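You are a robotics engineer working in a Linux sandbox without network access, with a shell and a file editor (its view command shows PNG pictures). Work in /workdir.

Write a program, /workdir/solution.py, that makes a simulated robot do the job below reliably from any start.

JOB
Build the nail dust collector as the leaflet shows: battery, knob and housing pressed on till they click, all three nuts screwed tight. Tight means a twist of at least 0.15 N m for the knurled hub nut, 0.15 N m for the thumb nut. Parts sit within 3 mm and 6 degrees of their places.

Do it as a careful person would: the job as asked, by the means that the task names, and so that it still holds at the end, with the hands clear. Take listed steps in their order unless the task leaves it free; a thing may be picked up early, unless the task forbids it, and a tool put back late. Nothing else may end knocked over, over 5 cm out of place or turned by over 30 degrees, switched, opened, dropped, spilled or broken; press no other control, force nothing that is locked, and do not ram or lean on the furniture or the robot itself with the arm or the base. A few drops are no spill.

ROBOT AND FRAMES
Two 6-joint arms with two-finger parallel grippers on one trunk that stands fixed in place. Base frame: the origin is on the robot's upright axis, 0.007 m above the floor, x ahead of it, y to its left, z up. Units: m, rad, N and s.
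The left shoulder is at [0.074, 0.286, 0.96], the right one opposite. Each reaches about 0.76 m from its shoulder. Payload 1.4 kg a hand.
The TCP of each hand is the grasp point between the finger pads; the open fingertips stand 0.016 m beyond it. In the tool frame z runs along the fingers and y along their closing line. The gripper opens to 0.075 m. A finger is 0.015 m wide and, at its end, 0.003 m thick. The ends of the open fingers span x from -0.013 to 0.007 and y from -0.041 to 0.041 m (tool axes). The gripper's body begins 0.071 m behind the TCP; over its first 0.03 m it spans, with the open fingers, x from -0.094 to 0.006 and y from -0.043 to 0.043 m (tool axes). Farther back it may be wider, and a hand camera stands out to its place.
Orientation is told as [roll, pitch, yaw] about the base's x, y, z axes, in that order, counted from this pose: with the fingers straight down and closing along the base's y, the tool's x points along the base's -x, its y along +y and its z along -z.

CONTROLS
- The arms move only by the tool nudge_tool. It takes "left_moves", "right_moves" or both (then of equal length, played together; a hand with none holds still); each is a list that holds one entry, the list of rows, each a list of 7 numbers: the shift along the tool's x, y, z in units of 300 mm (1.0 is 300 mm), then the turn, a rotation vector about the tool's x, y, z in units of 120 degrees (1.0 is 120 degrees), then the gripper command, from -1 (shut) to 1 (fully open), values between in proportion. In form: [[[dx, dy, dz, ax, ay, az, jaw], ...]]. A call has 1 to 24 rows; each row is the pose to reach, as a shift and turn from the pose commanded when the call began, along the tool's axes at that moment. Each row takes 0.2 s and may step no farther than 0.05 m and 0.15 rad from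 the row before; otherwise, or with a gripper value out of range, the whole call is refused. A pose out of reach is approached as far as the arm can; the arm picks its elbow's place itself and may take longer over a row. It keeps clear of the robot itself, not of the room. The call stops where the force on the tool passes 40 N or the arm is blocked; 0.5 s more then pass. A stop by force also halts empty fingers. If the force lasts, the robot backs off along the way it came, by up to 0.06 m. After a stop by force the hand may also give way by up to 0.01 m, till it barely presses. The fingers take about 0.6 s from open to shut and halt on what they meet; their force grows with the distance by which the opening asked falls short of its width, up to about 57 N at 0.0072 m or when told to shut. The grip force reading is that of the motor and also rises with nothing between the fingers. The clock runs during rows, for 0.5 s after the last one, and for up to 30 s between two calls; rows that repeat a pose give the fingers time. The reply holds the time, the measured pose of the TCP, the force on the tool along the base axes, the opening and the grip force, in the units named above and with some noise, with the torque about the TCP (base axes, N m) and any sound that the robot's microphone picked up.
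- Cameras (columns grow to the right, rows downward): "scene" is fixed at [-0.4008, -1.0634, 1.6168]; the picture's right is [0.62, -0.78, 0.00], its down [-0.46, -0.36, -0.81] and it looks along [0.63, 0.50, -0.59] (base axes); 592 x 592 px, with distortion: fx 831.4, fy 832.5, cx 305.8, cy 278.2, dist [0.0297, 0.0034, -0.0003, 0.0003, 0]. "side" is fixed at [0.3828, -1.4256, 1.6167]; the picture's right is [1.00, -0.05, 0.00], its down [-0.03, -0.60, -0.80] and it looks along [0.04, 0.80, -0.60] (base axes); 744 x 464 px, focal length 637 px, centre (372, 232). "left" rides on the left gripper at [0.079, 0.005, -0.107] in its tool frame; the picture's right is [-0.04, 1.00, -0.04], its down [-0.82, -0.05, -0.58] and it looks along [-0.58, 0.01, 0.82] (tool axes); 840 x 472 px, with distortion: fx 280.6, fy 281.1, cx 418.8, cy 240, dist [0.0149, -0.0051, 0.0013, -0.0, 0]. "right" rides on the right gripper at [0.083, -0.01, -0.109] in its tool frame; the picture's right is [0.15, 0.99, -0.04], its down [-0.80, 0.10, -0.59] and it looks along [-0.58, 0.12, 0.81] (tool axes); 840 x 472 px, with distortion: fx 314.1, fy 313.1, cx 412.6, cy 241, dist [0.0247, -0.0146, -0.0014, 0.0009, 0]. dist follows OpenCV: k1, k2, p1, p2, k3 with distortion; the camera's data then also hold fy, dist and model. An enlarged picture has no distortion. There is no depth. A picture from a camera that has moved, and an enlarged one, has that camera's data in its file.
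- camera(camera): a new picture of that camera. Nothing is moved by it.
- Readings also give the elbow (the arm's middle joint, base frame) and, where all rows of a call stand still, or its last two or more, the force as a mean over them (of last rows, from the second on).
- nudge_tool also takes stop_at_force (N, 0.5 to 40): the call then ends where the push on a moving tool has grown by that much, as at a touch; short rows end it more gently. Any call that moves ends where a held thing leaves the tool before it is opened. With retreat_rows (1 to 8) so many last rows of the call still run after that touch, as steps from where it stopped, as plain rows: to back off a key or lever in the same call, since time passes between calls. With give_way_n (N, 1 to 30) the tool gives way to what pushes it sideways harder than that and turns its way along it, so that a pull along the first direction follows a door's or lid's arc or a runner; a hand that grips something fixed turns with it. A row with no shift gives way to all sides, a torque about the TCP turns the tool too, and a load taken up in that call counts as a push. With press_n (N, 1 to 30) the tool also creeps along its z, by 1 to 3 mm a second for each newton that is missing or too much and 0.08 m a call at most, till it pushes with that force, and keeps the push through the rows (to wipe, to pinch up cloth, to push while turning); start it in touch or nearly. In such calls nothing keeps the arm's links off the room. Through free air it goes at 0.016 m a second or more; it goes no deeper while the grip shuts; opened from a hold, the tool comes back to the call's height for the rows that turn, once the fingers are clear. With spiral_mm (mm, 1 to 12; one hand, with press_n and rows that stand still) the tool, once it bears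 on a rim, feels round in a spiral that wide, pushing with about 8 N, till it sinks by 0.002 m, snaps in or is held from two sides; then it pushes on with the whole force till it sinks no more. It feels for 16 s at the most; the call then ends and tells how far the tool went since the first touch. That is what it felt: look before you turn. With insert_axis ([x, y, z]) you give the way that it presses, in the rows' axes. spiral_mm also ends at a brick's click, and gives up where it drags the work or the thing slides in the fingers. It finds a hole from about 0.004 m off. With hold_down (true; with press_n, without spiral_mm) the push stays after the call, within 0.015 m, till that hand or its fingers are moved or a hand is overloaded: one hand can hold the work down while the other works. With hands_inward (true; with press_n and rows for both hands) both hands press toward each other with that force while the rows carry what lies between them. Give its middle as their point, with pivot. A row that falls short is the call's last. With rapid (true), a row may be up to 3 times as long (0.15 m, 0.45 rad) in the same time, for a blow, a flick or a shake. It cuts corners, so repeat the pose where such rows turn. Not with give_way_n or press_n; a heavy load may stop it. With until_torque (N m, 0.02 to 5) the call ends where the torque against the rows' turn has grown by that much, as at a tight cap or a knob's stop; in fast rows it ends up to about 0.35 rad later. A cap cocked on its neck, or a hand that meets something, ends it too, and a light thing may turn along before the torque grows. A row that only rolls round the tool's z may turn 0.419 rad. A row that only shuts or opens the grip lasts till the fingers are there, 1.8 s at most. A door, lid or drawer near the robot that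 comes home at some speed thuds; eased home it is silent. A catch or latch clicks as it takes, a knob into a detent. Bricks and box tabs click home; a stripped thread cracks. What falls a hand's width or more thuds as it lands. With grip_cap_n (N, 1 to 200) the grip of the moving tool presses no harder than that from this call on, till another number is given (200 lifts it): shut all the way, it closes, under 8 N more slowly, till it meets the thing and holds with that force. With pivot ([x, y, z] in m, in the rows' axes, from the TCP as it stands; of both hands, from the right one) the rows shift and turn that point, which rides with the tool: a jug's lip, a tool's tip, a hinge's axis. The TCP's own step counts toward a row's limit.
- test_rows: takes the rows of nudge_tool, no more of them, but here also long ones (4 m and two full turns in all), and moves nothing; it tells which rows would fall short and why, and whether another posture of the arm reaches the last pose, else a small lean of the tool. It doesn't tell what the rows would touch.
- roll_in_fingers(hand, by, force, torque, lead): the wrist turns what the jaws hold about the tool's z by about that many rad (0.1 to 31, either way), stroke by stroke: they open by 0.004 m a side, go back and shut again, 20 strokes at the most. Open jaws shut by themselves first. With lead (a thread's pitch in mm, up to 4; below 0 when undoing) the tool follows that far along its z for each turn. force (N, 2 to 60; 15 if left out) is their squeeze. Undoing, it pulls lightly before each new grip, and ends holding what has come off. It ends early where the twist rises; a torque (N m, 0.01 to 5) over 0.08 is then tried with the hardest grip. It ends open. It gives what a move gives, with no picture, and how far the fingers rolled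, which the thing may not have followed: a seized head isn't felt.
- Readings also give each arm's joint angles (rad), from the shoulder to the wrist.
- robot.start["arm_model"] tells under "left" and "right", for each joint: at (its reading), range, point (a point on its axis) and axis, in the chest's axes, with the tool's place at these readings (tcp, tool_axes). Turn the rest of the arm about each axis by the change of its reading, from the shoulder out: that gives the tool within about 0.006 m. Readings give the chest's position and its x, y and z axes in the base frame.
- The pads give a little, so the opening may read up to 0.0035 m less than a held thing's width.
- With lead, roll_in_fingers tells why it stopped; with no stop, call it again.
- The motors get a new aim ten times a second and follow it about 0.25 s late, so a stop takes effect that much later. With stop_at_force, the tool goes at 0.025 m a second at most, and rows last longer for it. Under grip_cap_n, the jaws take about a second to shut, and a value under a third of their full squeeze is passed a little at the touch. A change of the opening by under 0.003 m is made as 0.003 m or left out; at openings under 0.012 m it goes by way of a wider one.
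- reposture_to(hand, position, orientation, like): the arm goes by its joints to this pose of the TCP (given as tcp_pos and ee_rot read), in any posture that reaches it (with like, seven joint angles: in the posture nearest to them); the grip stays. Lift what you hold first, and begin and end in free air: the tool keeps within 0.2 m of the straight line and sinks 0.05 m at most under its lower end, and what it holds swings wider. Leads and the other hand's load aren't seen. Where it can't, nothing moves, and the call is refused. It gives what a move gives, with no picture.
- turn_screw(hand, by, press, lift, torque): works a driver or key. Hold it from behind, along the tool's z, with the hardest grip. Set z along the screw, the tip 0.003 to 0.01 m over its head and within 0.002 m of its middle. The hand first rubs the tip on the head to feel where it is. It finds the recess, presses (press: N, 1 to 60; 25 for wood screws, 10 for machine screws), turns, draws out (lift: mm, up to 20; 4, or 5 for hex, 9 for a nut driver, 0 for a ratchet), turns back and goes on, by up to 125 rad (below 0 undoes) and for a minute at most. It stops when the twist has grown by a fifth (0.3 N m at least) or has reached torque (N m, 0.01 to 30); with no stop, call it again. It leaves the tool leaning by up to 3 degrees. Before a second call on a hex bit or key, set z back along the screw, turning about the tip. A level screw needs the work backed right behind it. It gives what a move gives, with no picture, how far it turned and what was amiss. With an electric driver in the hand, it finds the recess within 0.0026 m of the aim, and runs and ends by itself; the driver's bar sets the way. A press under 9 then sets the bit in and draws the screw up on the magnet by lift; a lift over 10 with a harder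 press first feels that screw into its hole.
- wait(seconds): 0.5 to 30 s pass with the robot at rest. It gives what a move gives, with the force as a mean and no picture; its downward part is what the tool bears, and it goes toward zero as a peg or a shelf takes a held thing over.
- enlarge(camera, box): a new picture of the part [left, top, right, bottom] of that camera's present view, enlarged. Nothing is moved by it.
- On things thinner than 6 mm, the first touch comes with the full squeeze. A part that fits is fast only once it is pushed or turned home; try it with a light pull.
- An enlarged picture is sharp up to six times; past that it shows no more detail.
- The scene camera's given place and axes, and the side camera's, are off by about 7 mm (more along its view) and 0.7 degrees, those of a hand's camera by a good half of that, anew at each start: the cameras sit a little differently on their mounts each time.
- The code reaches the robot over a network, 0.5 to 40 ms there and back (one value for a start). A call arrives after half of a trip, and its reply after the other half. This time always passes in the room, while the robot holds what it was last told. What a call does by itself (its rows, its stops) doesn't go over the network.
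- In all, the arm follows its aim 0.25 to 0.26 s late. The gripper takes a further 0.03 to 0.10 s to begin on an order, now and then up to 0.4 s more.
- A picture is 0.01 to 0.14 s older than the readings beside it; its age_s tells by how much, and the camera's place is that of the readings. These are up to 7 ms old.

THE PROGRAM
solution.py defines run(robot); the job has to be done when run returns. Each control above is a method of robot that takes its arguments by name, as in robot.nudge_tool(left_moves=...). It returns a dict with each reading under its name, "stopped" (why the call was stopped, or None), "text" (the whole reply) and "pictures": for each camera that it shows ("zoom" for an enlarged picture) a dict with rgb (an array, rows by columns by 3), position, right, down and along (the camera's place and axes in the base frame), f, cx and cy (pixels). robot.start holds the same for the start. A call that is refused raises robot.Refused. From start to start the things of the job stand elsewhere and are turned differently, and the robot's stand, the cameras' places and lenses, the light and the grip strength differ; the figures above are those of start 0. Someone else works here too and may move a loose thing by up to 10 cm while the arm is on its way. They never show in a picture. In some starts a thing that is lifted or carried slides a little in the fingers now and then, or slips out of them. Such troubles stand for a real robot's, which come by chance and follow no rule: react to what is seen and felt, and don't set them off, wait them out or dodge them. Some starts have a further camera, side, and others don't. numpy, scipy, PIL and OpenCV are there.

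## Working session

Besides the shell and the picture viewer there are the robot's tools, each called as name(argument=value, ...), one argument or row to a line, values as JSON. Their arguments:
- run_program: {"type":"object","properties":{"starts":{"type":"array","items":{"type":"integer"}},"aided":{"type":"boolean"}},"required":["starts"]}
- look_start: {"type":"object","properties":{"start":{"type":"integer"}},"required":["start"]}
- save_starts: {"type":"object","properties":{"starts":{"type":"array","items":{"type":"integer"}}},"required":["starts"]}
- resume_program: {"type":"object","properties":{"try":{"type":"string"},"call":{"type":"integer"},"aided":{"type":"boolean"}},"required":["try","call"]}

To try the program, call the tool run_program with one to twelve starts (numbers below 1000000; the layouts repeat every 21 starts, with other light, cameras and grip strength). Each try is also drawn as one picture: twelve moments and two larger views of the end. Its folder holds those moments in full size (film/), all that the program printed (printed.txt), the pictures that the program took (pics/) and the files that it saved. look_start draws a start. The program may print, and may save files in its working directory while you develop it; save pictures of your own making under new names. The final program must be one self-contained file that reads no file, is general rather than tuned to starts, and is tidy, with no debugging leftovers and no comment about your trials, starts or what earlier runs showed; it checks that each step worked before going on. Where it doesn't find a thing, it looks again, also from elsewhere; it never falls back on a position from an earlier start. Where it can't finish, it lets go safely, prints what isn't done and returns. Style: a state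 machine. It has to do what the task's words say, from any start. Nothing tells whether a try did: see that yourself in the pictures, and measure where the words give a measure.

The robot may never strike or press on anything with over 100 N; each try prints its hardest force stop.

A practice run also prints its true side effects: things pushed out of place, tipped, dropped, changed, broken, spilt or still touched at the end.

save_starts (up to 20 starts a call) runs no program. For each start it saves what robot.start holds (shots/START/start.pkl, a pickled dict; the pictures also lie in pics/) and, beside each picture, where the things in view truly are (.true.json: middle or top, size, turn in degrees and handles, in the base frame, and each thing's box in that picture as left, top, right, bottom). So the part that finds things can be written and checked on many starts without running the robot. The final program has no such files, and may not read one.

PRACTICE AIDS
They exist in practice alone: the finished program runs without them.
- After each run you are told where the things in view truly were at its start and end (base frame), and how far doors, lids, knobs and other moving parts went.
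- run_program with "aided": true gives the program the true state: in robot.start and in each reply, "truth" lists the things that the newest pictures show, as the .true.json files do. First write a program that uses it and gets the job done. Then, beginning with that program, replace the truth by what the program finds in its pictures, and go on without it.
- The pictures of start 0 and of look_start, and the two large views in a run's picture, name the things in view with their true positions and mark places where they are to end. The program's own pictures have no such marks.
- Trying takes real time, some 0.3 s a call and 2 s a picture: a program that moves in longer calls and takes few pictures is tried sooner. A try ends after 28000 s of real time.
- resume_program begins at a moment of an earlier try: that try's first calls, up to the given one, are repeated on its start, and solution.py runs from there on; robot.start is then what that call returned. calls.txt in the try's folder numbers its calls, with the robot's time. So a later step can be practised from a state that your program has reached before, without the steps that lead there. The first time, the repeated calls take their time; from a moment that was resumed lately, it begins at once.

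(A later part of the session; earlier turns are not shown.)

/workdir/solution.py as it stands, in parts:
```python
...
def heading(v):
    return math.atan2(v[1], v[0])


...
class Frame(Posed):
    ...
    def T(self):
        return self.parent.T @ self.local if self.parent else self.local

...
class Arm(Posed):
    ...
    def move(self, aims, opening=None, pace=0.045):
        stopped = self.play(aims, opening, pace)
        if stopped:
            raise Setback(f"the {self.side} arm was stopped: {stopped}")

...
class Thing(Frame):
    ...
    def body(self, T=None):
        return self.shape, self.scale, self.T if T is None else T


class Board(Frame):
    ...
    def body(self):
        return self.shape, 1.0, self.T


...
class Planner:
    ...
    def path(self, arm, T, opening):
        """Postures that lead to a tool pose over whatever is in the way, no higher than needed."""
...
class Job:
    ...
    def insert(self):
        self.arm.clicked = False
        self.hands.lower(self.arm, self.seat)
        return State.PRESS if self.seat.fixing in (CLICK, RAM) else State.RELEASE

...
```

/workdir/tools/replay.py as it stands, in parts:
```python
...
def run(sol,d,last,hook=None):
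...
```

```bash
cd /workdir && ./sm 020 8; ./lg 020_133 30 110 'STATE|sight|held|mv|SETB|exam|CALL' | head -120
```

```text
020_start127 L1 [1348 p485 1651s] END 15 15  0.956 cpu 144 real 3443 motR~ knoR~ chaR~ knoR batR~ batR damR damR damL ! ! damL ! damR~ damR~ damL~ ! damR damL~ damL~ damL~ damR ! damR~ damR~ damR motR impR nutR houL griR~ griR griR~ filR ! filR griR nutR nutR
   [299 p133 290s] release the damper is not where it was expected
   [312 p140 306s] approach no way to go on with this part
   [358 p158 353s] release the damper is not where it was expected
   [442 p187 470s] approach the damper is not where it was expected
   [567 p232 633s] insert the right arm was stopped: stopped in row 4 (right hand): the held thing left the tool; the commanded pose is now the m
   [1037 p407 1170s] insert the filter could not be lined up
020_start129 L3 [236 p160 196s] END 1 15  0.944 cpu 63 real 334 knoR ! ! ! ! !
   [95 p61 79s] approach the battery is not where it was expected
   [149 p101 118s] choose no battery is in sight and in reach
   [164 p110 134s] approach the battery is not where it was expected
   [219 p151 173s] choose no battery is in sight and in reach
   [234 p160 192s] approach the battery is not where it was expected
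020_start133 L7 [288 p201 320s] END 0 15  0.928 cpu 174 real 685 chaR~ ! knoR ! knoR~ knoR ! ! ! knoR~
   [63 p42 53s] set_down the chassis is not where it was expected
   [129 p88 142s] insert the chassis is not where it was expected
   [163 p102 179s] insert the chassis is not where it was expected
   [219 p151 221s] choose the chassis was not found
   [275 p200 282s] choose the chassis was not found
020_start136 L10 [58 p35 54s] END 0 15  0.945 cpu 22 real 89 ! ! ! ! !
   [41 p35 32s] choose no knob is in sight and in reach
   [45 p35 39s] choose no knob is in sight and in reach
   [49 p35 43s] choose no knob is in sight and in reach
   [53 p35 48s] choose no knob is in sight and in reach
   [57 p35 52s] choose no knob is in sight and in reach
020_start140 L14 [650 p238 790s] END 9 15  1.010 cpu 71 real 1630 batR~ knoR~ chaR~ knoR batR damR damR damL~ damR damL~ damR motR impR nutR filR~ ! ! ! ! !
   [632 p238 765s] choose no housing is in sight and in reach
   [636 p238 770s] choose no housing is in sight and in reach
   [640 p238 776s] choose no housing is in sight and in reach
   [644 p238 781s] choose no housing is in sight and in reach
   [648 p238 785s] choose no housing is in sight and in reach
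020_start144 L18 [248 p67 252s] END 0 15  0.955 cpu 32 real 449 batR~ ! batR~ batR~ ! batR~ batR~ ! batR~ batR~ ! batR~ !
   [77 p41 72s] set_down nothing bears the battery
   [129 p49 123s] set_down nothing bears the battery
   [179 p57 176s] set_down nothing bears the battery
   [229 p64 227s] set_down nothing bears the battery
   [246 p67 247s] approach the battery is not where it was expected
30 p27  sight r chassis ok 0.78 sh 0.78 su 1 [4.3 1.1 4.6 0.9 10.3 4.2] err [-2.3 1.7 -3.8] tilt 0/0 
31 p27  mv r 13 F [-0.7 0.2 0.2] w 74.9 0.0 z 0.8693 
33 p29  sight r chassis ok 0.70 sh 0.80 su 1 [-1.3 1.6 0.1 -3.6 -5.3 0.4] err [-3.5 2. -3.9] tilt 0/0 
34 p29  mv r 8 F [-1.8 -0.8 -0.4] w 74.9 0.1 z 0.8768 
36 p31  sight r chassis ok 0.69 sh 0.79 su 0 [0.3 1.1 0. -3.2 0.7 0.6] err [-3.6 1.9 -4.2] tilt 0/0 
37 p31  mv r 13 F [1.1 -0.7 1.0] w 74.9 0.1 z 1.0417 
41 p35  sight l impeller ok 0.83 sh 0.60 su 0 [-0.1 0. 0.1 0.3 0.1 -0.3] err [-3.5 3.3 -4.4] tilt 0/0 
41 p35  sight r impeller ok 0.80 sh 0.71 su 1 [1.5 -2.6 3.3 4.9 0.6 -2.4] err [-4.1 3.3 -5.2] tilt 0/0 
41 p35  sight s impeller ok 0.85 sh 0.76 su 0 [0. 0. 0.1 0.2 -0.3 -0.1] err [-4.1 3.3 -5.3] tilt 0/0 
41 p35  sight s impeller ok 0.91 sh 0.78 su 0 [0. 0.1 0.1 0. 0.3 -0.1] err [-4.1 3.3 -5.4] tilt 0/0 
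41 p35  sight l grille ok 0.66 sh 0.62 su 0 [-0.2 0. -0.1 -1.7 0.2 0.1] err [-4.9 0.4 -5.6] tilt 0/0 
41 p35  sight r grille ok 0.70 sh 0.87 su 1 [-1.4 0.6 -1.1 0.4 -2.7 -2.6] err [-4.9 0.4 -5.4] tilt 0/0 
41 p35  sight s grille ok 0.88 sh 0.89 su 0 [-0. -0.1 0.6 1.1 0. -0.1] err [-5.1 0.7 -5.4] tilt 0/0 
41 p35  sight s grille ok 0.81 sh 0.89 su 0 [0. -0.1 -0.1 -0.1 -0. -0.1] err [-5.1 0.6 -5.4] tilt 0/0 
41 p35  sight l filter ok 0.78 sh 0.75 su 0 [-0. -0. 0. 0.1 -0.2 0.] err [-4. 1.9 -7.] tilt 1/0 
41 p35  sight r filter ok 0.66 sh 0.65 su 1 [0.2 -0. -0.5 -0.5 -2.3 0.9] err [-4.3 2.1 -7.1] tilt 1/0 
41 p35  sight s filter ok 0.72 sh 0.77 su 1 [0.1 -0. -0.7 0.3 1. -1.4] err [-4.3 1.9 -7.] tilt 1/0 
41 p35  sight s filter ok 0.79 sh 0.80 su 0 [0. 0. -0.2 0.8 -0.1 0.1] err [-4.3 1.9 -6.9] tilt 1/0 
41 p35  sight l motor ok 0.82 sh 0.92 su 0 [-0.1 -0.1 0.1 -0.4 0.4 0.5] err [-3.4 3.7 -5.5] tilt 1/0 
41 p35  sight r motor ok 0.81 sh 0.59 su 1 [0.1 0.2 -0.5 -0. 1.1 1.1] err [-3.5 3.8 -5.4] tilt 1/0 
41 p35  sight s motor ok 0.84 sh 0.91 su 0 [0. 0.1 0.2 -0.1 -0. -0.3] err [-3.5 3.8 -5.4] tilt 1/0 
41 p35  sight s motor ok 0.81 sh 0.95 su 0 [0.1 0. -0.3 -0.4 -0.3 -0.5] err [-3.5 3.8 -5.2] tilt 1/0 
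41 p35  sight l chassis ok 0.85 sh 0.69 su 0 [0.1 0. -0.1 0.7 0.5 0.1] err [-4.6 1.9 -4.9] tilt 0/0 
41 p35  sight r chassis ok 0.83 sh 0.80 su 0 [0.1 0. -0. 0.2 0.3 -0.3] err [-4.7 2. -4.8] tilt 0/0 
41 p35  sight s chassis ok 0.84 sh 0.89 su 0 [-0. 0. -0.4 0.1 -0.2 -0.4] err [-4.6 2. -4.7] tilt 0/0 
41 p35  sight s chassis ok 0.84 sh 0.82 su 1 [-0. -0.1 -0. -0.2 -0.3 0.4] err [-4.5 2. -4.7] tilt 0/0 
41 p35  sight l housing ok 0.81 sh 0.86 su 1 [-0. -0. -0.2 0.9 -0.2 -0.3] err [-3.4 3.4 -3.4] tilt 1/0 
41 p35  sight r housing NO 0.00 sh 0.00 su 0 [0. 0. 0. 0. 0. 0.] err [-3.4 3.4 -3.4] tilt 1/0 
41 p35  sight s housing ok 0.59 sh 0.90 su 0 [0. 0.1 -0.1 -0.3 0.5 -0.4] err [-3.3 3.4 -3.4] tilt 1/0 
41 p35  sight s housing ok 0.89 sh 0.77 su 1 [-0.2 -0. -0.2 -0.4 -0.9 -0.2] err [-3.2 3.5 -3.4] tilt 1/0 
41 p35  STATE choose knob scale 0.929 cpu 13 real 61 
41 p35  STATE approach knob chassis right cost 0.2 [325. -585.] r 0.52 tilt 7 w 50 
42 p35  mv r 14 F [-2.6 -1.0 0.7] w 66.1 0.0 z 0.8571 
43 p36  sight r chassis ok 0.73 sh 0.80 su 0 [1. -0.7 0.3 -2.4 -0.3 1.9] err [-3.7 -1.1 -4.9] tilt 0/0 
44 p36  mv r 3 F [0.7 -0.1 0.0] w 66.1 0.0 z 0.8161 
45 p37  sight r chassis ok 0.70 sh 0.77 su 0 [0.5 -0.5 0.1 0.2 -0.5 1.1] err [-4.2 -1.6 -5.] tilt 0/0 
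45 p37  STATE grasp knob 
46 p37  mv r 7 F [0.6 0.4 0.4] w 66.1 0.1 z 0.7693 
47 p38  sight r chassis ok 0.64 sh 0.66 su 0 [0.2 0.3 -0.1 -0.3 -0.3 -0.2] err [-4.4 -1.3 -4.8] tilt 0/0 
48 p38  mv r 3 F [-0.5 0.9 -0.5] w 66.1 0.1 z 0.7677 
49 p38  mv r 1 F [4.0 1.0 -0.2] w 49.8 56.4 z 0.767 
50 p38  mv r 5 F [-5.7 -0.5 -6.4] w 49.8 55.5 z 0.8226 
51 p39  sight r chassis ok 0.59 sh 0.63 su 1 [0. 0.2 -0.7 -2.7 3.2 -0.8] err [-3.6 -0.2 -3.1] tilt 2/2 
51 p39  STATE carry knob chassis right cost 0.1 [325. -585.] r 0.51 tilt 6 w 50 
52 p39  mv r 16 F [1.4 -2.1 -6.3] w 49.8 55.8 z 0.7914 
52 p39  STATE set_down knob 
53 p40  held chassis ok 0.59/0.59 err [-8.1 -2.7 -1.2] tilt 2/1 
54 p40  mv r 4 F [-1.0 2.1 -5.8] w 49.8 56.0 z 0.7756 
55 p40  mv r 1 F [1.8 -3.4 -0.3] w 49.8 56.2 z 0.7753 
56 p40  mv r 1 F [-2.0 0.6 1.7] w 49.8 56.0 z 0.7736 
57 p40  mv r 1 F [-3.3 2.5 6.2] w 49.8 55.8 z 0.7727 
58 p40  mv r 2 F [-1.1 0.4 1.4] w 49.8 56.1 z 0.7737 
59 p40  mv r 3 F [-0.7 0.9 0.6] w 60.0 0.0 z 0.7736 
59 p40  CALL nudge_tool | None {'heard': 'thud'} 
60 p40  mv r 6 F [-0.4 0.2 -1.3] w 60.0 0.1 z 0.8111 
61 p40  mv r 1 F [0.5 -0.2 -0.3] w 60.0 0.1 z 0.811 
62 p41  sight r chassis NO 0.12 sh 0.65 su 0 [0. 0. 0. 0. 0. 0.] err [-4.9 12.4 744.3] tilt 1/0 
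63 p42  exam right chassis NO 0.45 sh 0.55 [327.1 -585.6 761.3] 
63 p42  SETBACK set_down the chassis is not where it was expected 
63 p42  STATE recover knob 
64 p42  mv r 0 F [-0.2 -0.2 -1.9] w 60.0 0.0 z 0.811 
65 p42  mv r 2 F [0.3 -0.8 -0.4] w 60.0 0.1 z 0.8099 
66 p42  mv r 3 F [0.2 -1.7 -0.5] w 68.8 0.0 z 0.8099 
67 p42  mv r 9 F [0.2 -1.2 -2.3] w 68.8 0.0 z 0.8798 
67 p42  STATE search knob 
72 p47  exam side chassis NO 0.27 sh 0.81 [577.1 200.6 772.6] 
73 p48  exam side chassis NO 0.32 sh 0.78 [601.5 -409.5 778.8] 
74 p49  exam left chassis NO 0.37 sh 0.52 [569.7 -365.1 757.8] 
75 p49  mv r 15 F [1.2 0.2 0.5] w 74.9 0.1 z 1.0624 
76 p49  mv l 8 F [-1.0 1.4 -1.7] w 74.9 0.0 z 1.0521 
81 p54  exam side chassis NO 0.37 sh 0.81 [596.6 -409.4 777.8] 
82 p55  exam left chassis NO 0.34 sh 0.71 [572.6 -360.8 775.1] 
83 p56  exam right chassis NO 0.31 sh 0.79 [579.8 -408.1 770.3] 
84 p56  mv r 6 F [-0.1 -0.4 0.1] w 74.9 0.1 z 1.0254 
85 p56  mv l 5 F [0.2 -1.3 0.1] w 74.9 0.0 z 1.0136 
90 p61  exam side chassis NO 0.36 sh 0.81 [596.6 -409.4 777.8] 
91 p62  exam right chassis NO 0.31 sh 0.52 [552.6 -377.6 758.2] 
92 p63  exam left chassis NO 0.50 sh 0.43 [592.3 -348.8 768.3] 
93 p63  mv r 5 F [-1.9 0.7 -1.7] w 74.9 0.0 z 1.0636 
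94 p63  mv l 6 F [1.4 -1.0 0.4] w 74.9 0.1 z 1.052 
99 p68  exam side chassis NO 0.23 sh 0.67 [566.5 204.2 783.] 
100 p69  exam side chassis NO 0.36 sh 0.81 [596.6 -409.4 777.8] 
101 p70  exam right chassis NO 0.42 sh 0.47 [497.3 -9.5 787.1] 
102 p70  mv l 5 F [1.5 -0.7 1.0] w 74.9 0.1 z 1.0399 
103 p70  mv r 11 F [-1.2 -1.1 -0.7] w 74.9 0.0 z 1.0223 
108 p75  exam side chassis NO 0.33 sh 0.78 [601.5 -409.5 778.8] 
109 p76  exam side chassis NO 0.26 sh 0.80 [577.1 200.6 772.6] 
110 p77  exam left chassis NO 0.29 sh 0.69 [557.7 -377.3 768.7] 
```

```bash
cd /workdir && cat tools/show.py; ls runs/020_start133 runs/020_start133/film; python tools/show.py 020_start133 2 800 34 35 40 41
```

```text
"""show.py run cols width pic... ; pic numbers are the p-numbers of my.txt; suffix r = raw"""
import sys; sys.path.insert(0,'/workdir/tools')
from lib import *; import rlog,pickle,os; from mont import mont
def pics(d):
    L=rlog.load(d); return [None]+[p for _,_,r in L[1:] for p in r['pictures'].values()]
def fits(d):
    F=[];f=open(f'/workdir/runs/{d}/fits.pkl','rb')
    while 1:
        try:F.append(pickle.load(f))
        except Exception:return F
def view(p,gain=1.):
    p=dict(p); p['rgb']=cv2.imread(p['file'])[...,::-1]; return View(p)
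KIND={k.name:k for k in KIT}
def overlay(im,v,shape,sc,T,col,others=()):
    for u in Outline(v,shape,sc,T,others,500 if shape.extent>.03 else 70).uv: cv2.circle(im,tuple((u*16).astype(int).tolist()),14,col,-1,cv2.LINE_AA,4)
if __name__=='__main__':
    if os.path.exists('/tmp/m.png'): os.remove('/tmp/m.png')
    d=sys.argv[1]; P=pics(d); F=fits(d); ims=[]
    for a in sys.argv[4:]:
        if '_' in a: d=a; P=pics(d); F=fits(d); continue
        n=int(a.rstrip('r')); v=view(P[n]); im=cv2.imread(P[n]['file'])
        for k,name,sc,T,score,ok,*_ in F:
            if k==n and a[-1]!='r': overlay(im,v,KIND[name].shape,sc,T,(0,255,255) if ok else (0,0,255))
        cv2.putText(im,a,(5,25),0,.8,(0,0,255),2); ims.append(im)
    mont(ims,int(sys.argv[2]),'/tmp/m.png',int(sys.argv[3]))
runs/020_start133:
calls.txt
film
film.png
fits.pkl
log.pkl
my.txt
pics
printed.txt
solution.py

runs/020_start133/film:
00_0s.png
01_19s.png
02_39s.png
03_56s.png
04_81s.png
05_110s.png
06_137s.png
07_163s.png
08_193s.png
09_235s.png
10_279s.png
11_320s.png
```

View /tmp/m.png

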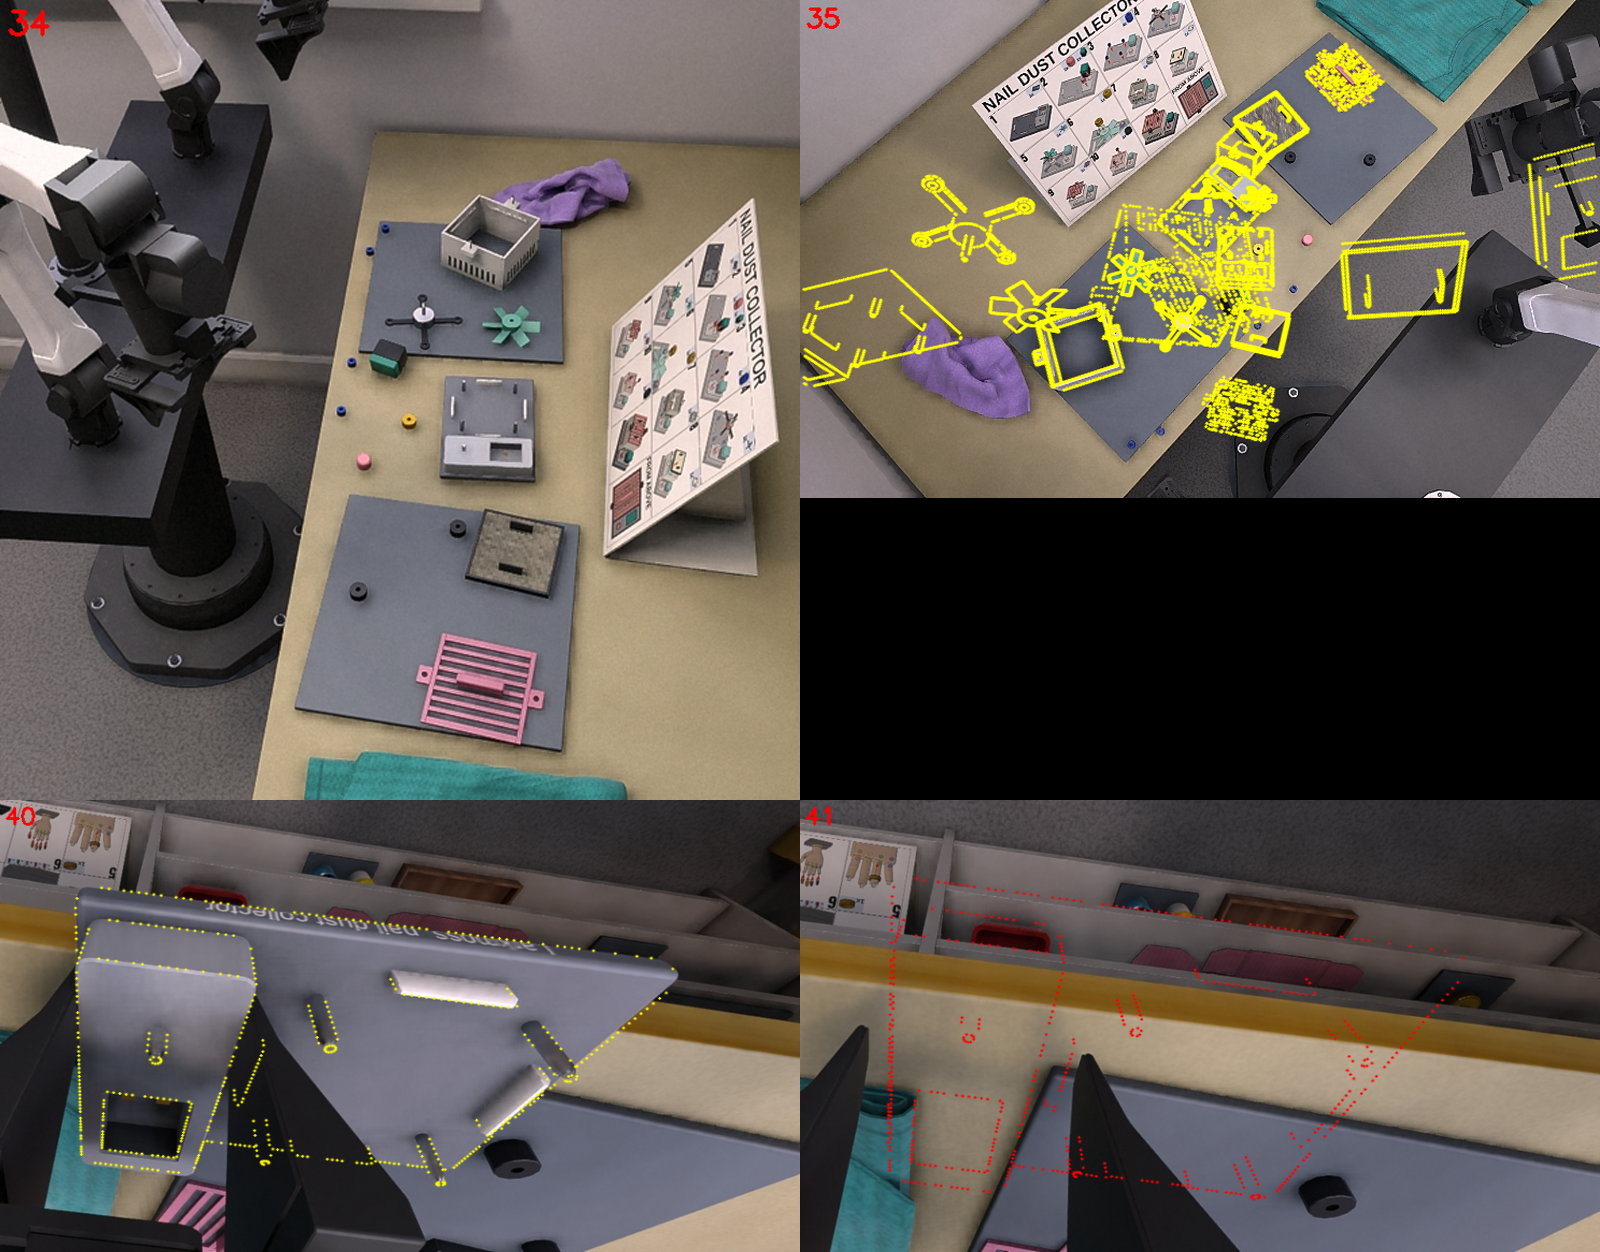

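```bash
cd /workdir && cat tools/replay.py; cat tools/dry.py; cat tools/top.py; cat dr
```

```text
"""replay.py solution_file run_dir last_call: dumps every sight's inputs to /tmp/sights/run.pkl"""
import sys,os,pickle,cv2,importlib.util; sys.path.insert(0,'/workdir/tools'); import rlog
def run(sol,d,last,hook=None):
    spec=importlib.util.spec_from_file_location('sol',sol); S=importlib.util.module_from_spec(spec); spec.loader.exec_module(S)
    L=rlog.load(d)
    def full(r):
        r=dict(r); r['pictures']={k:dict(p,rgb=cv2.imread(p['file'])[...,::-1]) for k,p in r['pictures'].items()}
        for p in r['pictures'].values(): p.pop('read')
        return r
    class R:
        start=full(L[0][2]); Refused=RuntimeError; i=0
        def __getattr__(s,name):
            def f(**kw):
                R.i+=1
                if R.i>min(last,len(L)-1) or L[R.i][0]!=name: print('stop at',R.i); raise S.Quit
                return full(L[R.i][2])
            return f
    os.makedirs('/tmp/rp/'+d,exist_ok=True); os.chdir('/tmp/rp/'+d)
    if hook: hook(S)
    S.run(R()); return S
if __name__=='__main__':
    out=[]
    def hook(S):
        @S.wrapm(S.World,'sight')
        def _(f,self,camera,view,thing,*a):
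            e,_,c=self.expect(camera,thing); names={id(t.shape):t.name for t in self.things}; back=S.inv(camera.T)
            others=[(names[id(s)],sc,back@T) for s,sc,T in self.bodies([thing]) if id(s) in names]+[((round(a.width*1e3),a.camera is not camera),1.,back@a.T) for a in self.arms]
            ok=f(self,camera,view,thing,*a)
            if thing.fit: out.append(dict(p=S.REC.pics,name=thing.name,scale=thing.scale,e=e,c=c,others=others,held=thing.parent is camera.parent,ok=ok,score=thing.fit.score,truth=S.truth_of(thing),cam=camera.T))
            return ok
    run(os.path.abspath(sys.argv[1]),sys.argv[2],int(sys.argv[3]),hook); os.makedirs('/tmp/sights',exist_ok=True); pickle.dump(out,open(f'/tmp/sights/{sys.argv[2]}.pkl','wb'))
"""dry run of the state machine with a perfect kinematic robot and no vision"""
import sys,os,time; sys.path.insert(0,'/workdir/tools')
os.makedirs('/tmp/dry',exist_ok=True); os.chdir('/tmp/dry')
import emu,lib; from emu import *
exec(open('/workdir/exp/dev.py').read(),lib.__dict__)
class Fake:
    class Refused(Exception): pass
    def __init__(s,e): s.start=e.start; s.t=0; s.width={'left':.075,'right':.075}; s.hits=[]; s.turn=0
    def reply(s,**k):
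        r=dict(s.start); r.update(pictures={},time=s.t,stopped=None,truth=None)
        for h,T in s.T.items():
            R=T[:3,:3]@rot_y(-math.pi); r[h+'_tcp_pos']=T[:3,3].round(5).tolist(); r[h+'_ee_rot']=[math.atan2(R[2,1],R[2,2]),-math.asin(R[2,0]),math.atan2(R[1,0],R[0,0])]
            r[h+'_gripper_width']=s.width[h]; r[h+'_contact_force']=[0,0,0]
        r.update(k); return r
    def wait(s,seconds): return s.reply()
    def nudge_tool(s,**kw):
        h='left' if 'left_moves' in kw else 'right'; rows=kw[h+'_moves'][0]; J=lib.JOB; w=J.world; arm=getattr(w,h); assert len(rows)<=24; prev=np.eye(4); k={}; lim=3 if kw.get('rapid') else 1
        for r in rows:
            S=pose(np.array(r[:3])*.3,rot_exp(np.array(r[3:6])*120*DEG)); d=gap(S,prev); prev=S; assert norm(d[:3])<.05*lim and norm(d[3:])<.15*lim
            c=J.planner.clearance((hand_shape(round(max(s.width[h],(r[6]+1)/2*.075)/MM)),1.,s.cmd[h]@S),w.bodies([arm.load,J.move.thing]),.01)
            if c<0 and not (arm.load and arm.force[2]>1): s.hits.append((lib.REC.n,round(float(c)*1e3,1)))
        s.t+=.2*len(rows)+.5; s.T[h]=s.cmd[h]=s.cmd[h]@S; o=(r[6]+1)/2*.075
        if not arm.load or o>s.width[h]: s.width[h]=o or (.022 if J.seat.thing else J.move.width)
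        if arm.load:
            X=s.T[h]@arm.load.local; seat=J.move.seat
            if seat: pen=seat.pose(.006*(seat.fixing==THREAD))[2,3]-X[2,3] if norm((seat.pose()-X)[:2,3])<.01 else 0
            else: pen=w.ground(X[None,:3,3],w.things)[0]-arm.load.corners(X)[:,2].min()
            if pen>0: s.T[h]=raised(s.T[h],pen); k[h+'_contact_force']=[0,0,round(pen*1700,1)]
            if pen>.008: k['heard']='snap'
        if 'until_torque' in kw:
            n=J.seat.thing; n.local[2,3]-=min(.004,J.seat.misfit(n)[1])
            if J.seat.misfit(n)[1]<.001: s.T[h]=s.cmd[h]=s.cmd[h]@inv(S); k['stopped']='torque'
        return s.reply(**k)
World.look=lambda s,c,thing:True
Hands.watch=lambda s,a,t,l=():None
World.find_fingers=lambda s,a:True
World.rest=lambda s,t:None
Frame.pin=lambda s,l,sg:None
def inspect(s,arm,t,afresh):
    w=s.world
    if lean(t.T)<30*DEG and t.parent is w.table and getattr(t,'moved',0):
        T=t.T; t.local=inv(w.table.T)@pose([*T[:2,3],w.ground(T[None,:3,3],w.things)[0]],rot_exp(unit(np.cross(T[:3,2],UP))*lean(T))@T[:3,:3])
Hands.inspect=inspect
_lg=Hands.let_go
def lg(s,arm,b): arm.load.moved=1; _lg(s,arm,b)
Hands.let_go=lg
def scan(s,cams):
    w=s.world
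    if w.chassis.known: return
    ch=[t for t in e.truth if 'chassis' in t['name']][0]; w.table.local[2,3]=ch['foot_top_z'][0]; w.belief.scale=ch['size'][0]/.2
    for t in e.truth:
        k=TRUE.get(t['name'])
        if 'board' in t['name']:
            B=Board(w.belief,t['size'][0]); B.put(w.table,pose([*t['centre'][:2],w.table.T[2,3]],rot_z(t['yaw']*DEG)),spread(1,1)); w.boards.append(B)
        free=[x for x in w.all(k) if not x.known]
        if not free: continue
        R=rot_z(t['yaw']*DEG)
        if t['tilt']>20: R=rot_z(rng.uniform(0,7))@rot_y(t['tilt']*DEG)@rot_z(rng.integers(4)*math.pi/2)
        free[0].put(w.table,pose(np.array(t['centre'])-R@k.shape.middle*w.belief.scale,R),spread(1,1)); free[0].known=True
    if len(w.boards)<2:
        import pickle; W=pickle.load(open(f'/tmp/world{105+st%21}.pkl','rb'))[0]; d=w.chassis.middle-W.all(W.things[4].kind)[0].middle
        for b in W.boards:
            if all(norm((b.T-x.T)[:2,3])>.1 for x in w.boards):
                B=Board(w.belief,2*b.half); B.put(w.table,pose([*(b.T[:3,3]+d)[:2],w.table.T[2,3]],rot_z(heading(b.T[:3,0]))),spread(1,1)); w.boards.append(B)
Scout.scan=scan; Scout.map_table=lambda s,v:None
from top import top
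_rec=Job.recover
def rec(s):
    if sum(s.setbacks.values())==1: cv2.imwrite(f'/tmp/dry/fail{st}.png',top(s.world,[(hand_shape(30),1,s.move.hand)] if s.move.arm else [],str(st)))
    return _rec(s)
Job.recover=rec
_sv=Job.survey
def sv(s):
    r=_sv(s); b=s.planner.berth(); cv2.imwrite(f'/tmp/dry/start{st}.png',top(s.world,[] if b is None else [s.world.chassis.body(b)],str(st))); return r
Job.survey=sv
for st in map(int,sys.argv[1:]):
    os.makedirs(f'/tmp/dry/{st}',exist_ok=True); os.chdir(f'/tmp/dry/{st}'); rng=np.random.default_rng(st); t0=time.time()
    e=Emu(105+st%21); F=Fake(e); lib.JOB=J=Job(lib.Recorder(F)); F.T={a.side:a.reading for a in J.world.arms}; F.cmd=dict(F.T); J.run()
    L=[l.split('carry')[1].strip() for l in open('my.txt') if 'STATE carry' in l]; ch=[t for t in e.truth if 'chassis' in t['name']][0]
    print(st,'moves',len(L),'sim %.0f cpu %.0f'%(F.t,time.time()-t0),'r %.3f->%.3f'%(distance_from(J.world.right,np.array(ch['centre'])),distance_from(J.world.right,J.world.chassis.middle)),'hits',len(F.hits),min(F.hits,key=lambda h:h[1],default=''),
          ' '.join(l.split(' cost')[0].split()[-2][:4]+l.split(' cost')[0].split()[-1][0].upper() for l in L if 'seat' not in l),flush=True)
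from lib import *
def top(w,extra=(),label='',k=700):
    im=np.full((int(.72*k),int(1.3*k),3),255,np.uint8)
    px=lambda P:np.column_stack([(.48-P[:,1])*k,(.85-P[:,0])*k]).astype(np.int32)
    for t in w.boards+[t for t in w.things if t.known]+list(extra):
        sh,sc,T=t if isinstance(t,tuple) else t.body()
        for _,_,m,c in sh.solids: cv2.polylines(im,[cv2.convexHull(px(apply(T,c*MM*sc)))],True,(0,0,255) if isinstance(t,tuple) else {BLUE:(255,0,0),PINK:(200,0,255),GREEN:(0,160,0),BRASS:(0,160,220)}.get(m,(60,60,60)),1,cv2.LINE_AA)
    for a in w.arms:
        for r in (.45,.6): cv2.circle(im,tuple(px(a.base[None])[0].tolist()),int(r*k),(220,220,220))
    cv2.putText(im,label,(5,25),0,.8,(0,0,0),2); return im
cd /workdir; ./b >/dev/null; export OMP_NUM_THREADS=1; (python tools/dry.py $(seq 0 10) > /tmp/a.txt 2>&1 &  python tools/dry.py $(seq 11 20) >/tmp/b.txt 2>&1; wait); cat /tmp/a.txt /tmp/b.txt | grep -v "is built" | uniq -c | cut -c1-200
```

```bash
cd /workdir && export OMP_NUM_THREADS=1; cat > tools/rp.py <<'E'
"""rp.py RUN_START last_call [solution]: replays and draws the believed world to /tmp/m.png; importable"""
import sys,os; sys.path.insert(0,'/workdir/tools')
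import replay,cv2,top,numpy as np
def go(name,last,sol=None):
    r,s=name.split('_'); d=f'{r}_start{s}'
    return replay.run(os.path.abspath(sol or f'/workdir/runs/{d}/solution.py'),d,last)
if __name__=='__main__':
    S=go(sys.argv[1],int(sys.argv[2]),*sys.argv[3:]); J=S.JOB; w=J.world
    cv2.imwrite('/tmp/m.png',top.top(w,[J.move.thing.body(J.move.goal)] if J.move.arm else []))
    for b in w.boards: print(b.T[:3,3]*1e3,b.half*2,S.heading(b.T[:3,0])/S.DEG)
    print([(t['centre'],t['size'],t['yaw']) for t in S.REC.start.get('truth') or [] if 'board' in t['name']])
E
python tools/rp.py 020_133 42
```

```text
stop at 43
quit
[ 511.1 -467.4  734.3] 0.3059288875451597 -5.635391383928575
[  98.7 -558.5  734.3] 0.35706919564899886 15.436884519169645
[([0.518, 0.117, 0.741], [0.307, 0.307, 0.008], -91.0)]
```

View /tmp/m.png

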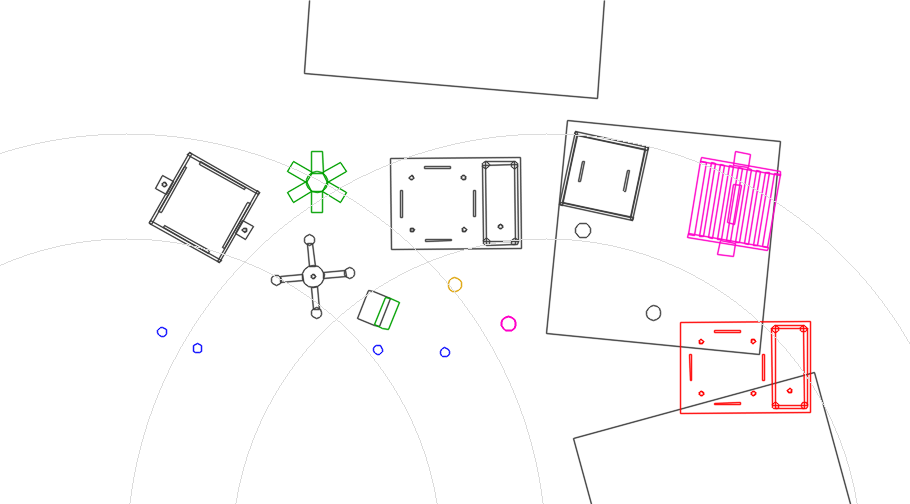

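```bash
cd /workdir && cat ts; ls tools runs | head -150 | tr '\n' ' '; ./lg 020_144 41 80 'STATE|sight r|held|mv|SETB|exam|CALL' | tail -48
```

```text
cd /workdir; ./b >/dev/null; export OMP_NUM_THREADS=1; (python tools/tscan.py a $(seq 105 115) > /tmp/a.txt 2>&1 &  python tools/tscan.py b $(seq 116 125) >/tmp/b.txt 2>&1; wait); cat /tmp/a.txt /tmp/b.txt; python tools/sscan.py
runs: 013_start105 013_start106 013_start107 013_start108 013_start109 013_start110 013_start111 013_start112 013_start113 013_start118 013_start122 014_start114 014_start115 014_start116 014_start117 014_start119 014_start120 014_start121 014_start123 014_start124 014_start125 017_start128 017_start139 018_start128 018_start130 018_start132 018_start139 019_start1013 019_start1016 019_start128 019_start130 019_start132 019_start139 020_start127 020_start129 020_start133 020_start136 020_start140 020_start144  tools: devmodels.py dry.py ed.py emu.py lag.py lib.py mont.py params.json plot.py replay.py rlog.py rp.py shapefit.py show.py sscan.py top.py tr.py truth.py tscan.py vs.py 41 p34  mv r 15 F [-1.5 -0.1 0.1] w 60.1 0.1 z 0.8553 
42 p35  exam right battery ok 0.58 sh 0.80 [421.6 -278.1 755.1] err [0.7 -0.8 -3.1] tilt 92/83 
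43 p35  mv r 6 F [-0.7 0.5 0.9] w 60.1 0.0 z 0.8051 
44 p36  sight r battery NO 0.48 sh 0.70 su 10 [0. 0. 0. 0. 0. 0.] err [0.7 -0.8 -3.1] tilt 92/83 
45 p37  exam right battery ok 0.62 sh 0.72 [415.7 -275.8 752.9] err [3.1 -3. 3.9] tilt 94/83 
46 p37  mv r 7 F [-1.7 -1.2 1.2] w 60.1 0.0 z 0.816 
47 p38  sight r battery ok 0.54 sh 0.72 su 6 [0.4 -0.2 1.3 12.6 -25.5 3.9] err [1.2 -4. 4.4] tilt 93/83 
47 p38  STATE grasp knob 
48 p38  mv r 7 F [-1.2 0.0 0.7] w 60.1 0.0 z 0.773 
49 p39  sight r battery ok 0.56 sh 0.72 su 3 [-1.7 -0.6 -0.1 5. -9.4 1.6] err [1.9 -3.6 4.2] tilt 93/83 
50 p39  mv r 3 F [-1.4 0.7 0.6] w 60.1 0.0 z 0.7695 
51 p39  mv r 1 F [0.5 0.2 2.5] w 45.4 50.6 z 0.7709 
52 p39  mv r 3 F [0.8 0.2 -0.8] w 45.4 51.2 z 0.7959 
53 p40  sight r battery ok 0.61 sh 0.71 su 4 [-0.4 0.5 -0.2 -34.8 10.8 -33.6] err [1.3 0.2 3.8] tilt 93/83 
53 p40  STATE carry knob battery right cost 13.1 [323.2 -311.8] r 0.36 tilt 28 w 45 
54 p40  mv r 18 F [1.5 1.4 -1.1] w 45.4 50.5 z 0.8106 
55 p40  mv r 4 F [-0.1 0.4 1.0] w 45.4 50.4 z 0.7806 
55 p40  STATE set_down knob 
56 p41  sight r battery NO 0.59 sh 0.75 su 10 [0. 0. 0. 0. 0. 0.] err [8.1 2.6 -0.1] tilt 11/2 
56 p41  held battery ok 0.53/0.61 err [8.1 2.6 -0.1] tilt 11/2 
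57 p41  mv r 4 F [-0.9 -0.5 -0.1] w 45.4 50.4 z 0.7676 
58 p41  mv r 1 F [-0.6 0.3 0.5] w 45.4 50.8 z 0.7643 
59 p41  mv r 1 F [-0.1 -1.9 -0.1] w 45.4 51.2 z 0.7615 
60 p41  mv r 1 F [0.2 -0.3 -0.4] w 45.4 50.3 z 0.7589 
61 p41  mv r 1 F [-0.2 0.2 -0.2] w 45.4 50.5 z 0.756 
62 p41  mv r 1 F [0.4 -0.7 0.5] w 45.4 50.6 z 0.7527 
63 p41  mv r 1 F [0.1 0.0 -0.1] w 45.4 50.3 z 0.7504 
64 p41  mv r 1 F [-0.4 0.4 0.9] w 45.4 50.4 z 0.7475 
65 p41  mv r 1 F [-0.5 0.2 -0.6] w 45.4 49.9 z 0.7447 
66 p41  mv r 1 F [0.3 -0.3 -0.8] w 45.4 50.1 z 0.7413 
67 p41  mv r 1 F [-0.2 0.8 0.5] w 45.4 50.3 z 0.7383 
68 p41  mv r 1 F [0.1 -0.3 0.2] w 45.4 50.7 z 0.7355 
69 p41  mv r 1 F [-0.2 0.2 1.4] w 45.4 50.3 z 0.7319 
70 p41  mv r 1 F [-0.8 -0.1 0.8] w 45.4 50.4 z 0.7293 
71 p41  mv r 1 F [0.0 -0.4 1.4] w 45.4 50.2 z 0.7258 
72 p41  mv r 1 F [-0.2 -0.9 -0.5] w 45.4 50.7 z 0.7235 
73 p41  mv r 1 F [0.8 -0.5 -0.6] w 45.4 50.7 z 0.72 
74 p41  mv r 1 F [0.4 0.6 0.4] w 45.4 50.2 z 0.7172 
75 p41  mv r 1 F [-0.9 -0.5 0.3] w 45.4 50.5 z 0.7148 
76 p41  mv r 1 F [0.0 -0.3 0.9] w 45.4 50.0 z 0.7112 
77 p41  mv r 1 F [-0.6 0.4 0.9] w 45.4 50.7 z 0.7082 
77 p41  SETBACK set_down nothing bears the battery 
77 p41  STATE recover knob 
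78 p41  mv r 0 F [-0.5 0.2 0.5] w 45.4 50.5 z 0.7082 
79 p41  mv r 2 F [0.5 -0.4 -1.3] w 45.4 50.1 z 0.7079 
80 p41  mv r 5 F [0.4 0.2 -1.4] w 45.4 50.2 z 0.7443 
80 p41  STATE choose knob scale 0.955 cpu 21 real 131 
80 p41  STATE carry knob battery right cost 15.8 [402.2 -294.7] r 0.26 tilt 28 w 44 
```

```bash
cd /workdir && export OMP_NUM_THREADS=1; python tools/rp.py 020_144 55; cp /tmp/m.png /tmp/a.png; python tools/show.py 020_start144 3 600 33r 35 37 38 40 41; cat tools/emu.py tools/tscan.py tools/sscan.py
```

```text
stop at 56
quit
[ 570.1 -344.8  738.3] 0.27317057126435407 -0.3898266838045017
[ 125.1 -568.9  738.3] 0.33421767414763714 14.177132990372657
[([0.546, 0.182, 0.738], [0.276, 0.276, 0.008], -81.0)]
import sys; sys.path.insert(0,'/workdir/tools')
from lib import *; import rlog,glob
TRUE = {'collector chassis': CHASSIS, 'fan housing': HOUSING, 'pleated filter': FILTER, 'top grille': GRILLE, 'fan motor': MOTOR, 'impeller': IMPELLER, 'battery pack': BATTERY, 'speed knob': KNOB, 'fan damper': DAMPER, 'knurled hub nut': HUB_NUT, 'thumb nut': THUMB_NUT}
def rgb(p): return cv2.imread(p['file'])[...,::-1].copy()
class Emu:
    def __init__(s,start):
        s.L=L=rlog.load(glob.glob(f'/workdir/runs/01[34]_start{start}')[0]); s.start=L[0][2]
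        for p in s.start['pictures'].values(): p['rgb']=rgb(p)
        P=[p for _,_,r in L[1:] for p in r['pictures'].values()]
        s.sets=[]
        for p in P:
            b=L[p['i']][1]['box']
            if b[:2]==[0,0] and b[2]==s.start['pictures'][p['cam']]['rgb'].shape[1]: s.sets.append([p])
            elif len(s.sets[-1])<10: s.sets[-1].append(p)
        s.sets=s.sets[:7+len(s.start['pictures'])-2]; s.count=0; s.cur={}
        T={}
        for _,_,r in L[:87]:
            for t in r.get('truth') or []:
                if not any(u['name']==t['name'] and norm(np.array(u['centre'])-t['centre'])<.005 for u in T.values()): T[len(T)]=t
        s.truth=list(T.values())
    def goto(s,w,k):
        p=s.sets[k][0]; s.cur[p['cam']]=s.sets[k]
        [a.read(p['read']) for a in w.arms if a.side==p['cam']]
        return {c.name:c for c in w.fixed+[a.camera for a in w.arms]}[p['cam']]
    def enlarge(s,camera,box):
        s.count+=1; S=s.cur[camera]; p=dict(S[0]); im=rgb(p); H,W=im.shape[:2]; z=W/(box[2]-box[0])
        if z>1:
            p.update(f=p['f']*z,cx=(p['cx']-box[0])*z,cy=(p['cy']-box[1])*z); out=None
            for t in S:
                k=p['f']/t['f']; M=np.array([[k,0,p['cx']-.5-k*(t['cx']-.5)],[0,k,p['cy']-.5-k*(t['cy']-.5)]])
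                if M[0,2]>W or M[1,2]>H or M[0,2]+k*W<0 or M[1,2]+k*H<0: continue
                i=rgb(t); a=cv2.warpAffine(i,M,(W,H),borderMode=cv2.BORDER_REPLICATE); m=cv2.warpAffine(np.ones(i.shape[:2],np.uint8),M,(W,H),flags=cv2.INTER_NEAREST)>0
                if out is None: out=a
                out[m]=a[m]
            im=out
        p['rgb']=im; return {'pictures':{'zoom':p}}
import sys,time; sys.path.insert(0,'/workdir/tools')
from emu import *; import pickle
np.set_printoptions(precision=0,suppress=True,linewidth=220)
_ex=Scout.examine; LOG=[]
def ex(s,camera,thing,place):
    C=camera.T; ok=_ex(s,camera,thing,place); f=s.fit
    t=min([t for t in e.truth if TRUE.get(t['name']) is thing.kind],key=lambda t:norm(t['centre']-place),default=dict(centre=place,yaw=0,tilt=0))
    LOG.append(dict(st=st,k=ks[cams.index(camera)],name=thing.name,pre=s.score,score=f.score if f else 0,share=f.share if f else 0,ok=ok,d=norm(t['centre']-place),T=f and f.T,place=apply(inv(C),place),scale=w.belief.scale,
      dyaw=f and wrap(heading((C@f.T)[:3,0])/DEG-t['yaw'],360/thing.kind.turns),tilt=f and lean(C@f.T)/DEG,tt=t['tilt']))
    return ok
Scout.examine=ex
for st in map(int,sys.argv[2:]):
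    e=Emu(st); w=World(e); sc=Scout(w); t0=time.time(); n=[]
    for ks in ((0,2),(4,1)):
        ks=ks+tuple(range(7,len(e.sets))); cams=[e.goto(w,k) for k in ks]
        if not n: [w.find_fingers(a) for a in w.arms]
        if not n or n[-1]<16: V=sc.scan(cams); n.append(sum(t.known for t in w.things))
    ks=(6,3)+ks[2:]; cams=[e.goto(w,k) for k in ks]; V=sc.scan(cams); sc.map_table(V); b,t_,o=sc.votes(V)
    im=(np.dstack([b,t_,o*.4])/2.5*255).clip(0,255).astype(np.uint8); px=lambda P:((np.array(P)[:,:2]-sc.GROUND[0,0,:2])/sc.CELL)[:,::-1].astype(np.int32)
    for B in w.boards: cv2.polylines(im,[px(apply(B.T,B.shape.corners[:4]))],True,(255,255,255),1)
    d,nn=w.brink; cv2.polylines(im,[px([nn*d+nn[::-1]*(1,-1)*s for s in (-1,1)])],False,(0,255,255),1); cv2.putText(im,str(st),(5,390),0,1,(255,255,255),2); cv2.imwrite(f'/tmp/map{st}.png',im)
    BE=[]
    for t in e.truth:
        if 'board' in t['name']:
            B=min(w.boards,key=lambda B:norm(B.T[:3,3]-t['centre'])); th=min([x for x in w.things if x.known and x.scaled and x.kind.count==1],key=lambda x:norm(x.middle-t['centre'])); u=[u for u in e.truth if TRUE.get(u['name']) is th.kind][0]
            BE.append(np.r_[((B.T[:3,3]-t['centre'])-(th.middle-u['centre']))[:2]*1e3,wrap(heading(B.T[:3,0])/DEG-t['yaw'],90),(B.half*2-t['size'][0])*1e3])
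    w.robot=w.left.robot=w.right.robot=None; [c.whole.__dict__.update(rgb=None) for c in cams]; pickle.dump((w,e.truth),open(f'/tmp/world{st}.pkl','wb'))
    bad=[]; E=[]
    for th in w.things:
        if not th.known: bad.append('MISS '+th.name); continue
        if not th.scaled: continue
        t=min([t for t in e.truth if TRUE.get(t['name']) is th.kind],key=lambda t:norm(t['centre']-th.middle)); d=th.middle-t['centre']; E.append(d)
        ti=lean(th.T)/DEG; dy=wrap(heading(th.T[:3,0])/DEG-t['yaw'],360/th.kind.turns)
        if norm(d)>.025 or abs(ti-t['tilt'])>10 or (not th.kind.small and abs(dy)>5): bad.append(f'{th.name} {d*1e3} tilt {ti:.0f}/{t["tilt"]} yaw {dy:.0f}')
    ch=[t for t in e.truth if 'chassis' in t['name']][0]
    print(st,n,'pics',e.count,'%.0fs'%(time.time()-t0),'scale %.3f'%(w.belief.scale/ch['size'][0]*.2),np.median(E,0)*1e3,*BE,bad,flush=True)
pickle.dump(LOG,open(f'/tmp/scan{sys.argv[1]}.pkl','wb'))
import sys; sys.path.insert(0,'/workdir/tools')
from emu import *; import pickle,os; from mont import mont; from show import overlay,KIND
L=sum([pickle.load(open(f'/tmp/scan{x}.pkl','rb')) for x in 'ab'],[])
if os.path.exists('/tmp/m.png'): os.remove('/tmp/m.png')
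if len(sys.argv)==1:
  for k in KIT:
    A=[l for l in L if l['name']==k.name]; T=[l for l in A if l['d']<.06 and l['share']>.6]; F=[l for l in A if l['d']>=.06]
    q=lambda X,key:np.percentile([l[key] for l in X],[0,10,50,90,100]).round(2).tolist() if X else ''
    print(k.name,len(T),'pre',q(T,'pre'),'fit',q(T,'score'),'| false',len(F),q(F,'pre')[2:],q(F,'score')[2:])
else:
    ims=[]
    for l in [l for l in L if eval(sys.argv[1],{},l)][:int(sys.argv[2])]:
        e=Emu(l['st']); w=World(e); c=e.goto(w,l['k']); sh=KIND[l['name']].shape; v=w.snap(c,apply(c.T,l['place'])[None],1.3*sh.extent+.01)
        u=v.project(l['place']); r=1.4*sh.extent*v.f/l['place'][2]; S=int(sys.argv[4]); z=S/2/r
        M=np.array([[z,0,S/2-z*u[0]],[0,z,S/2-z*u[1]]]); im=cv2.warpAffine(v.rgb,M,(S,S))[...,::-1].astype(np.uint8).copy(); v.f*=z; v.centre=z*(v.centre-u)+S/2; v.size=np.array([S,S])
        if l['T'] is not None: overlay(im,v,sh,l['scale'],l['T'],(0,255,255) if l['ok'] else (0,0,255))
        cv2.putText(im,'%d.%d %s %.2f'%(l['st'],l['k'],l['name'][:5],l['score']),(2,14),0,.5,(255,255,255),1); ims.append(im)
    mont(ims,int(sys.argv[3]),'/tmp/m.png')
```

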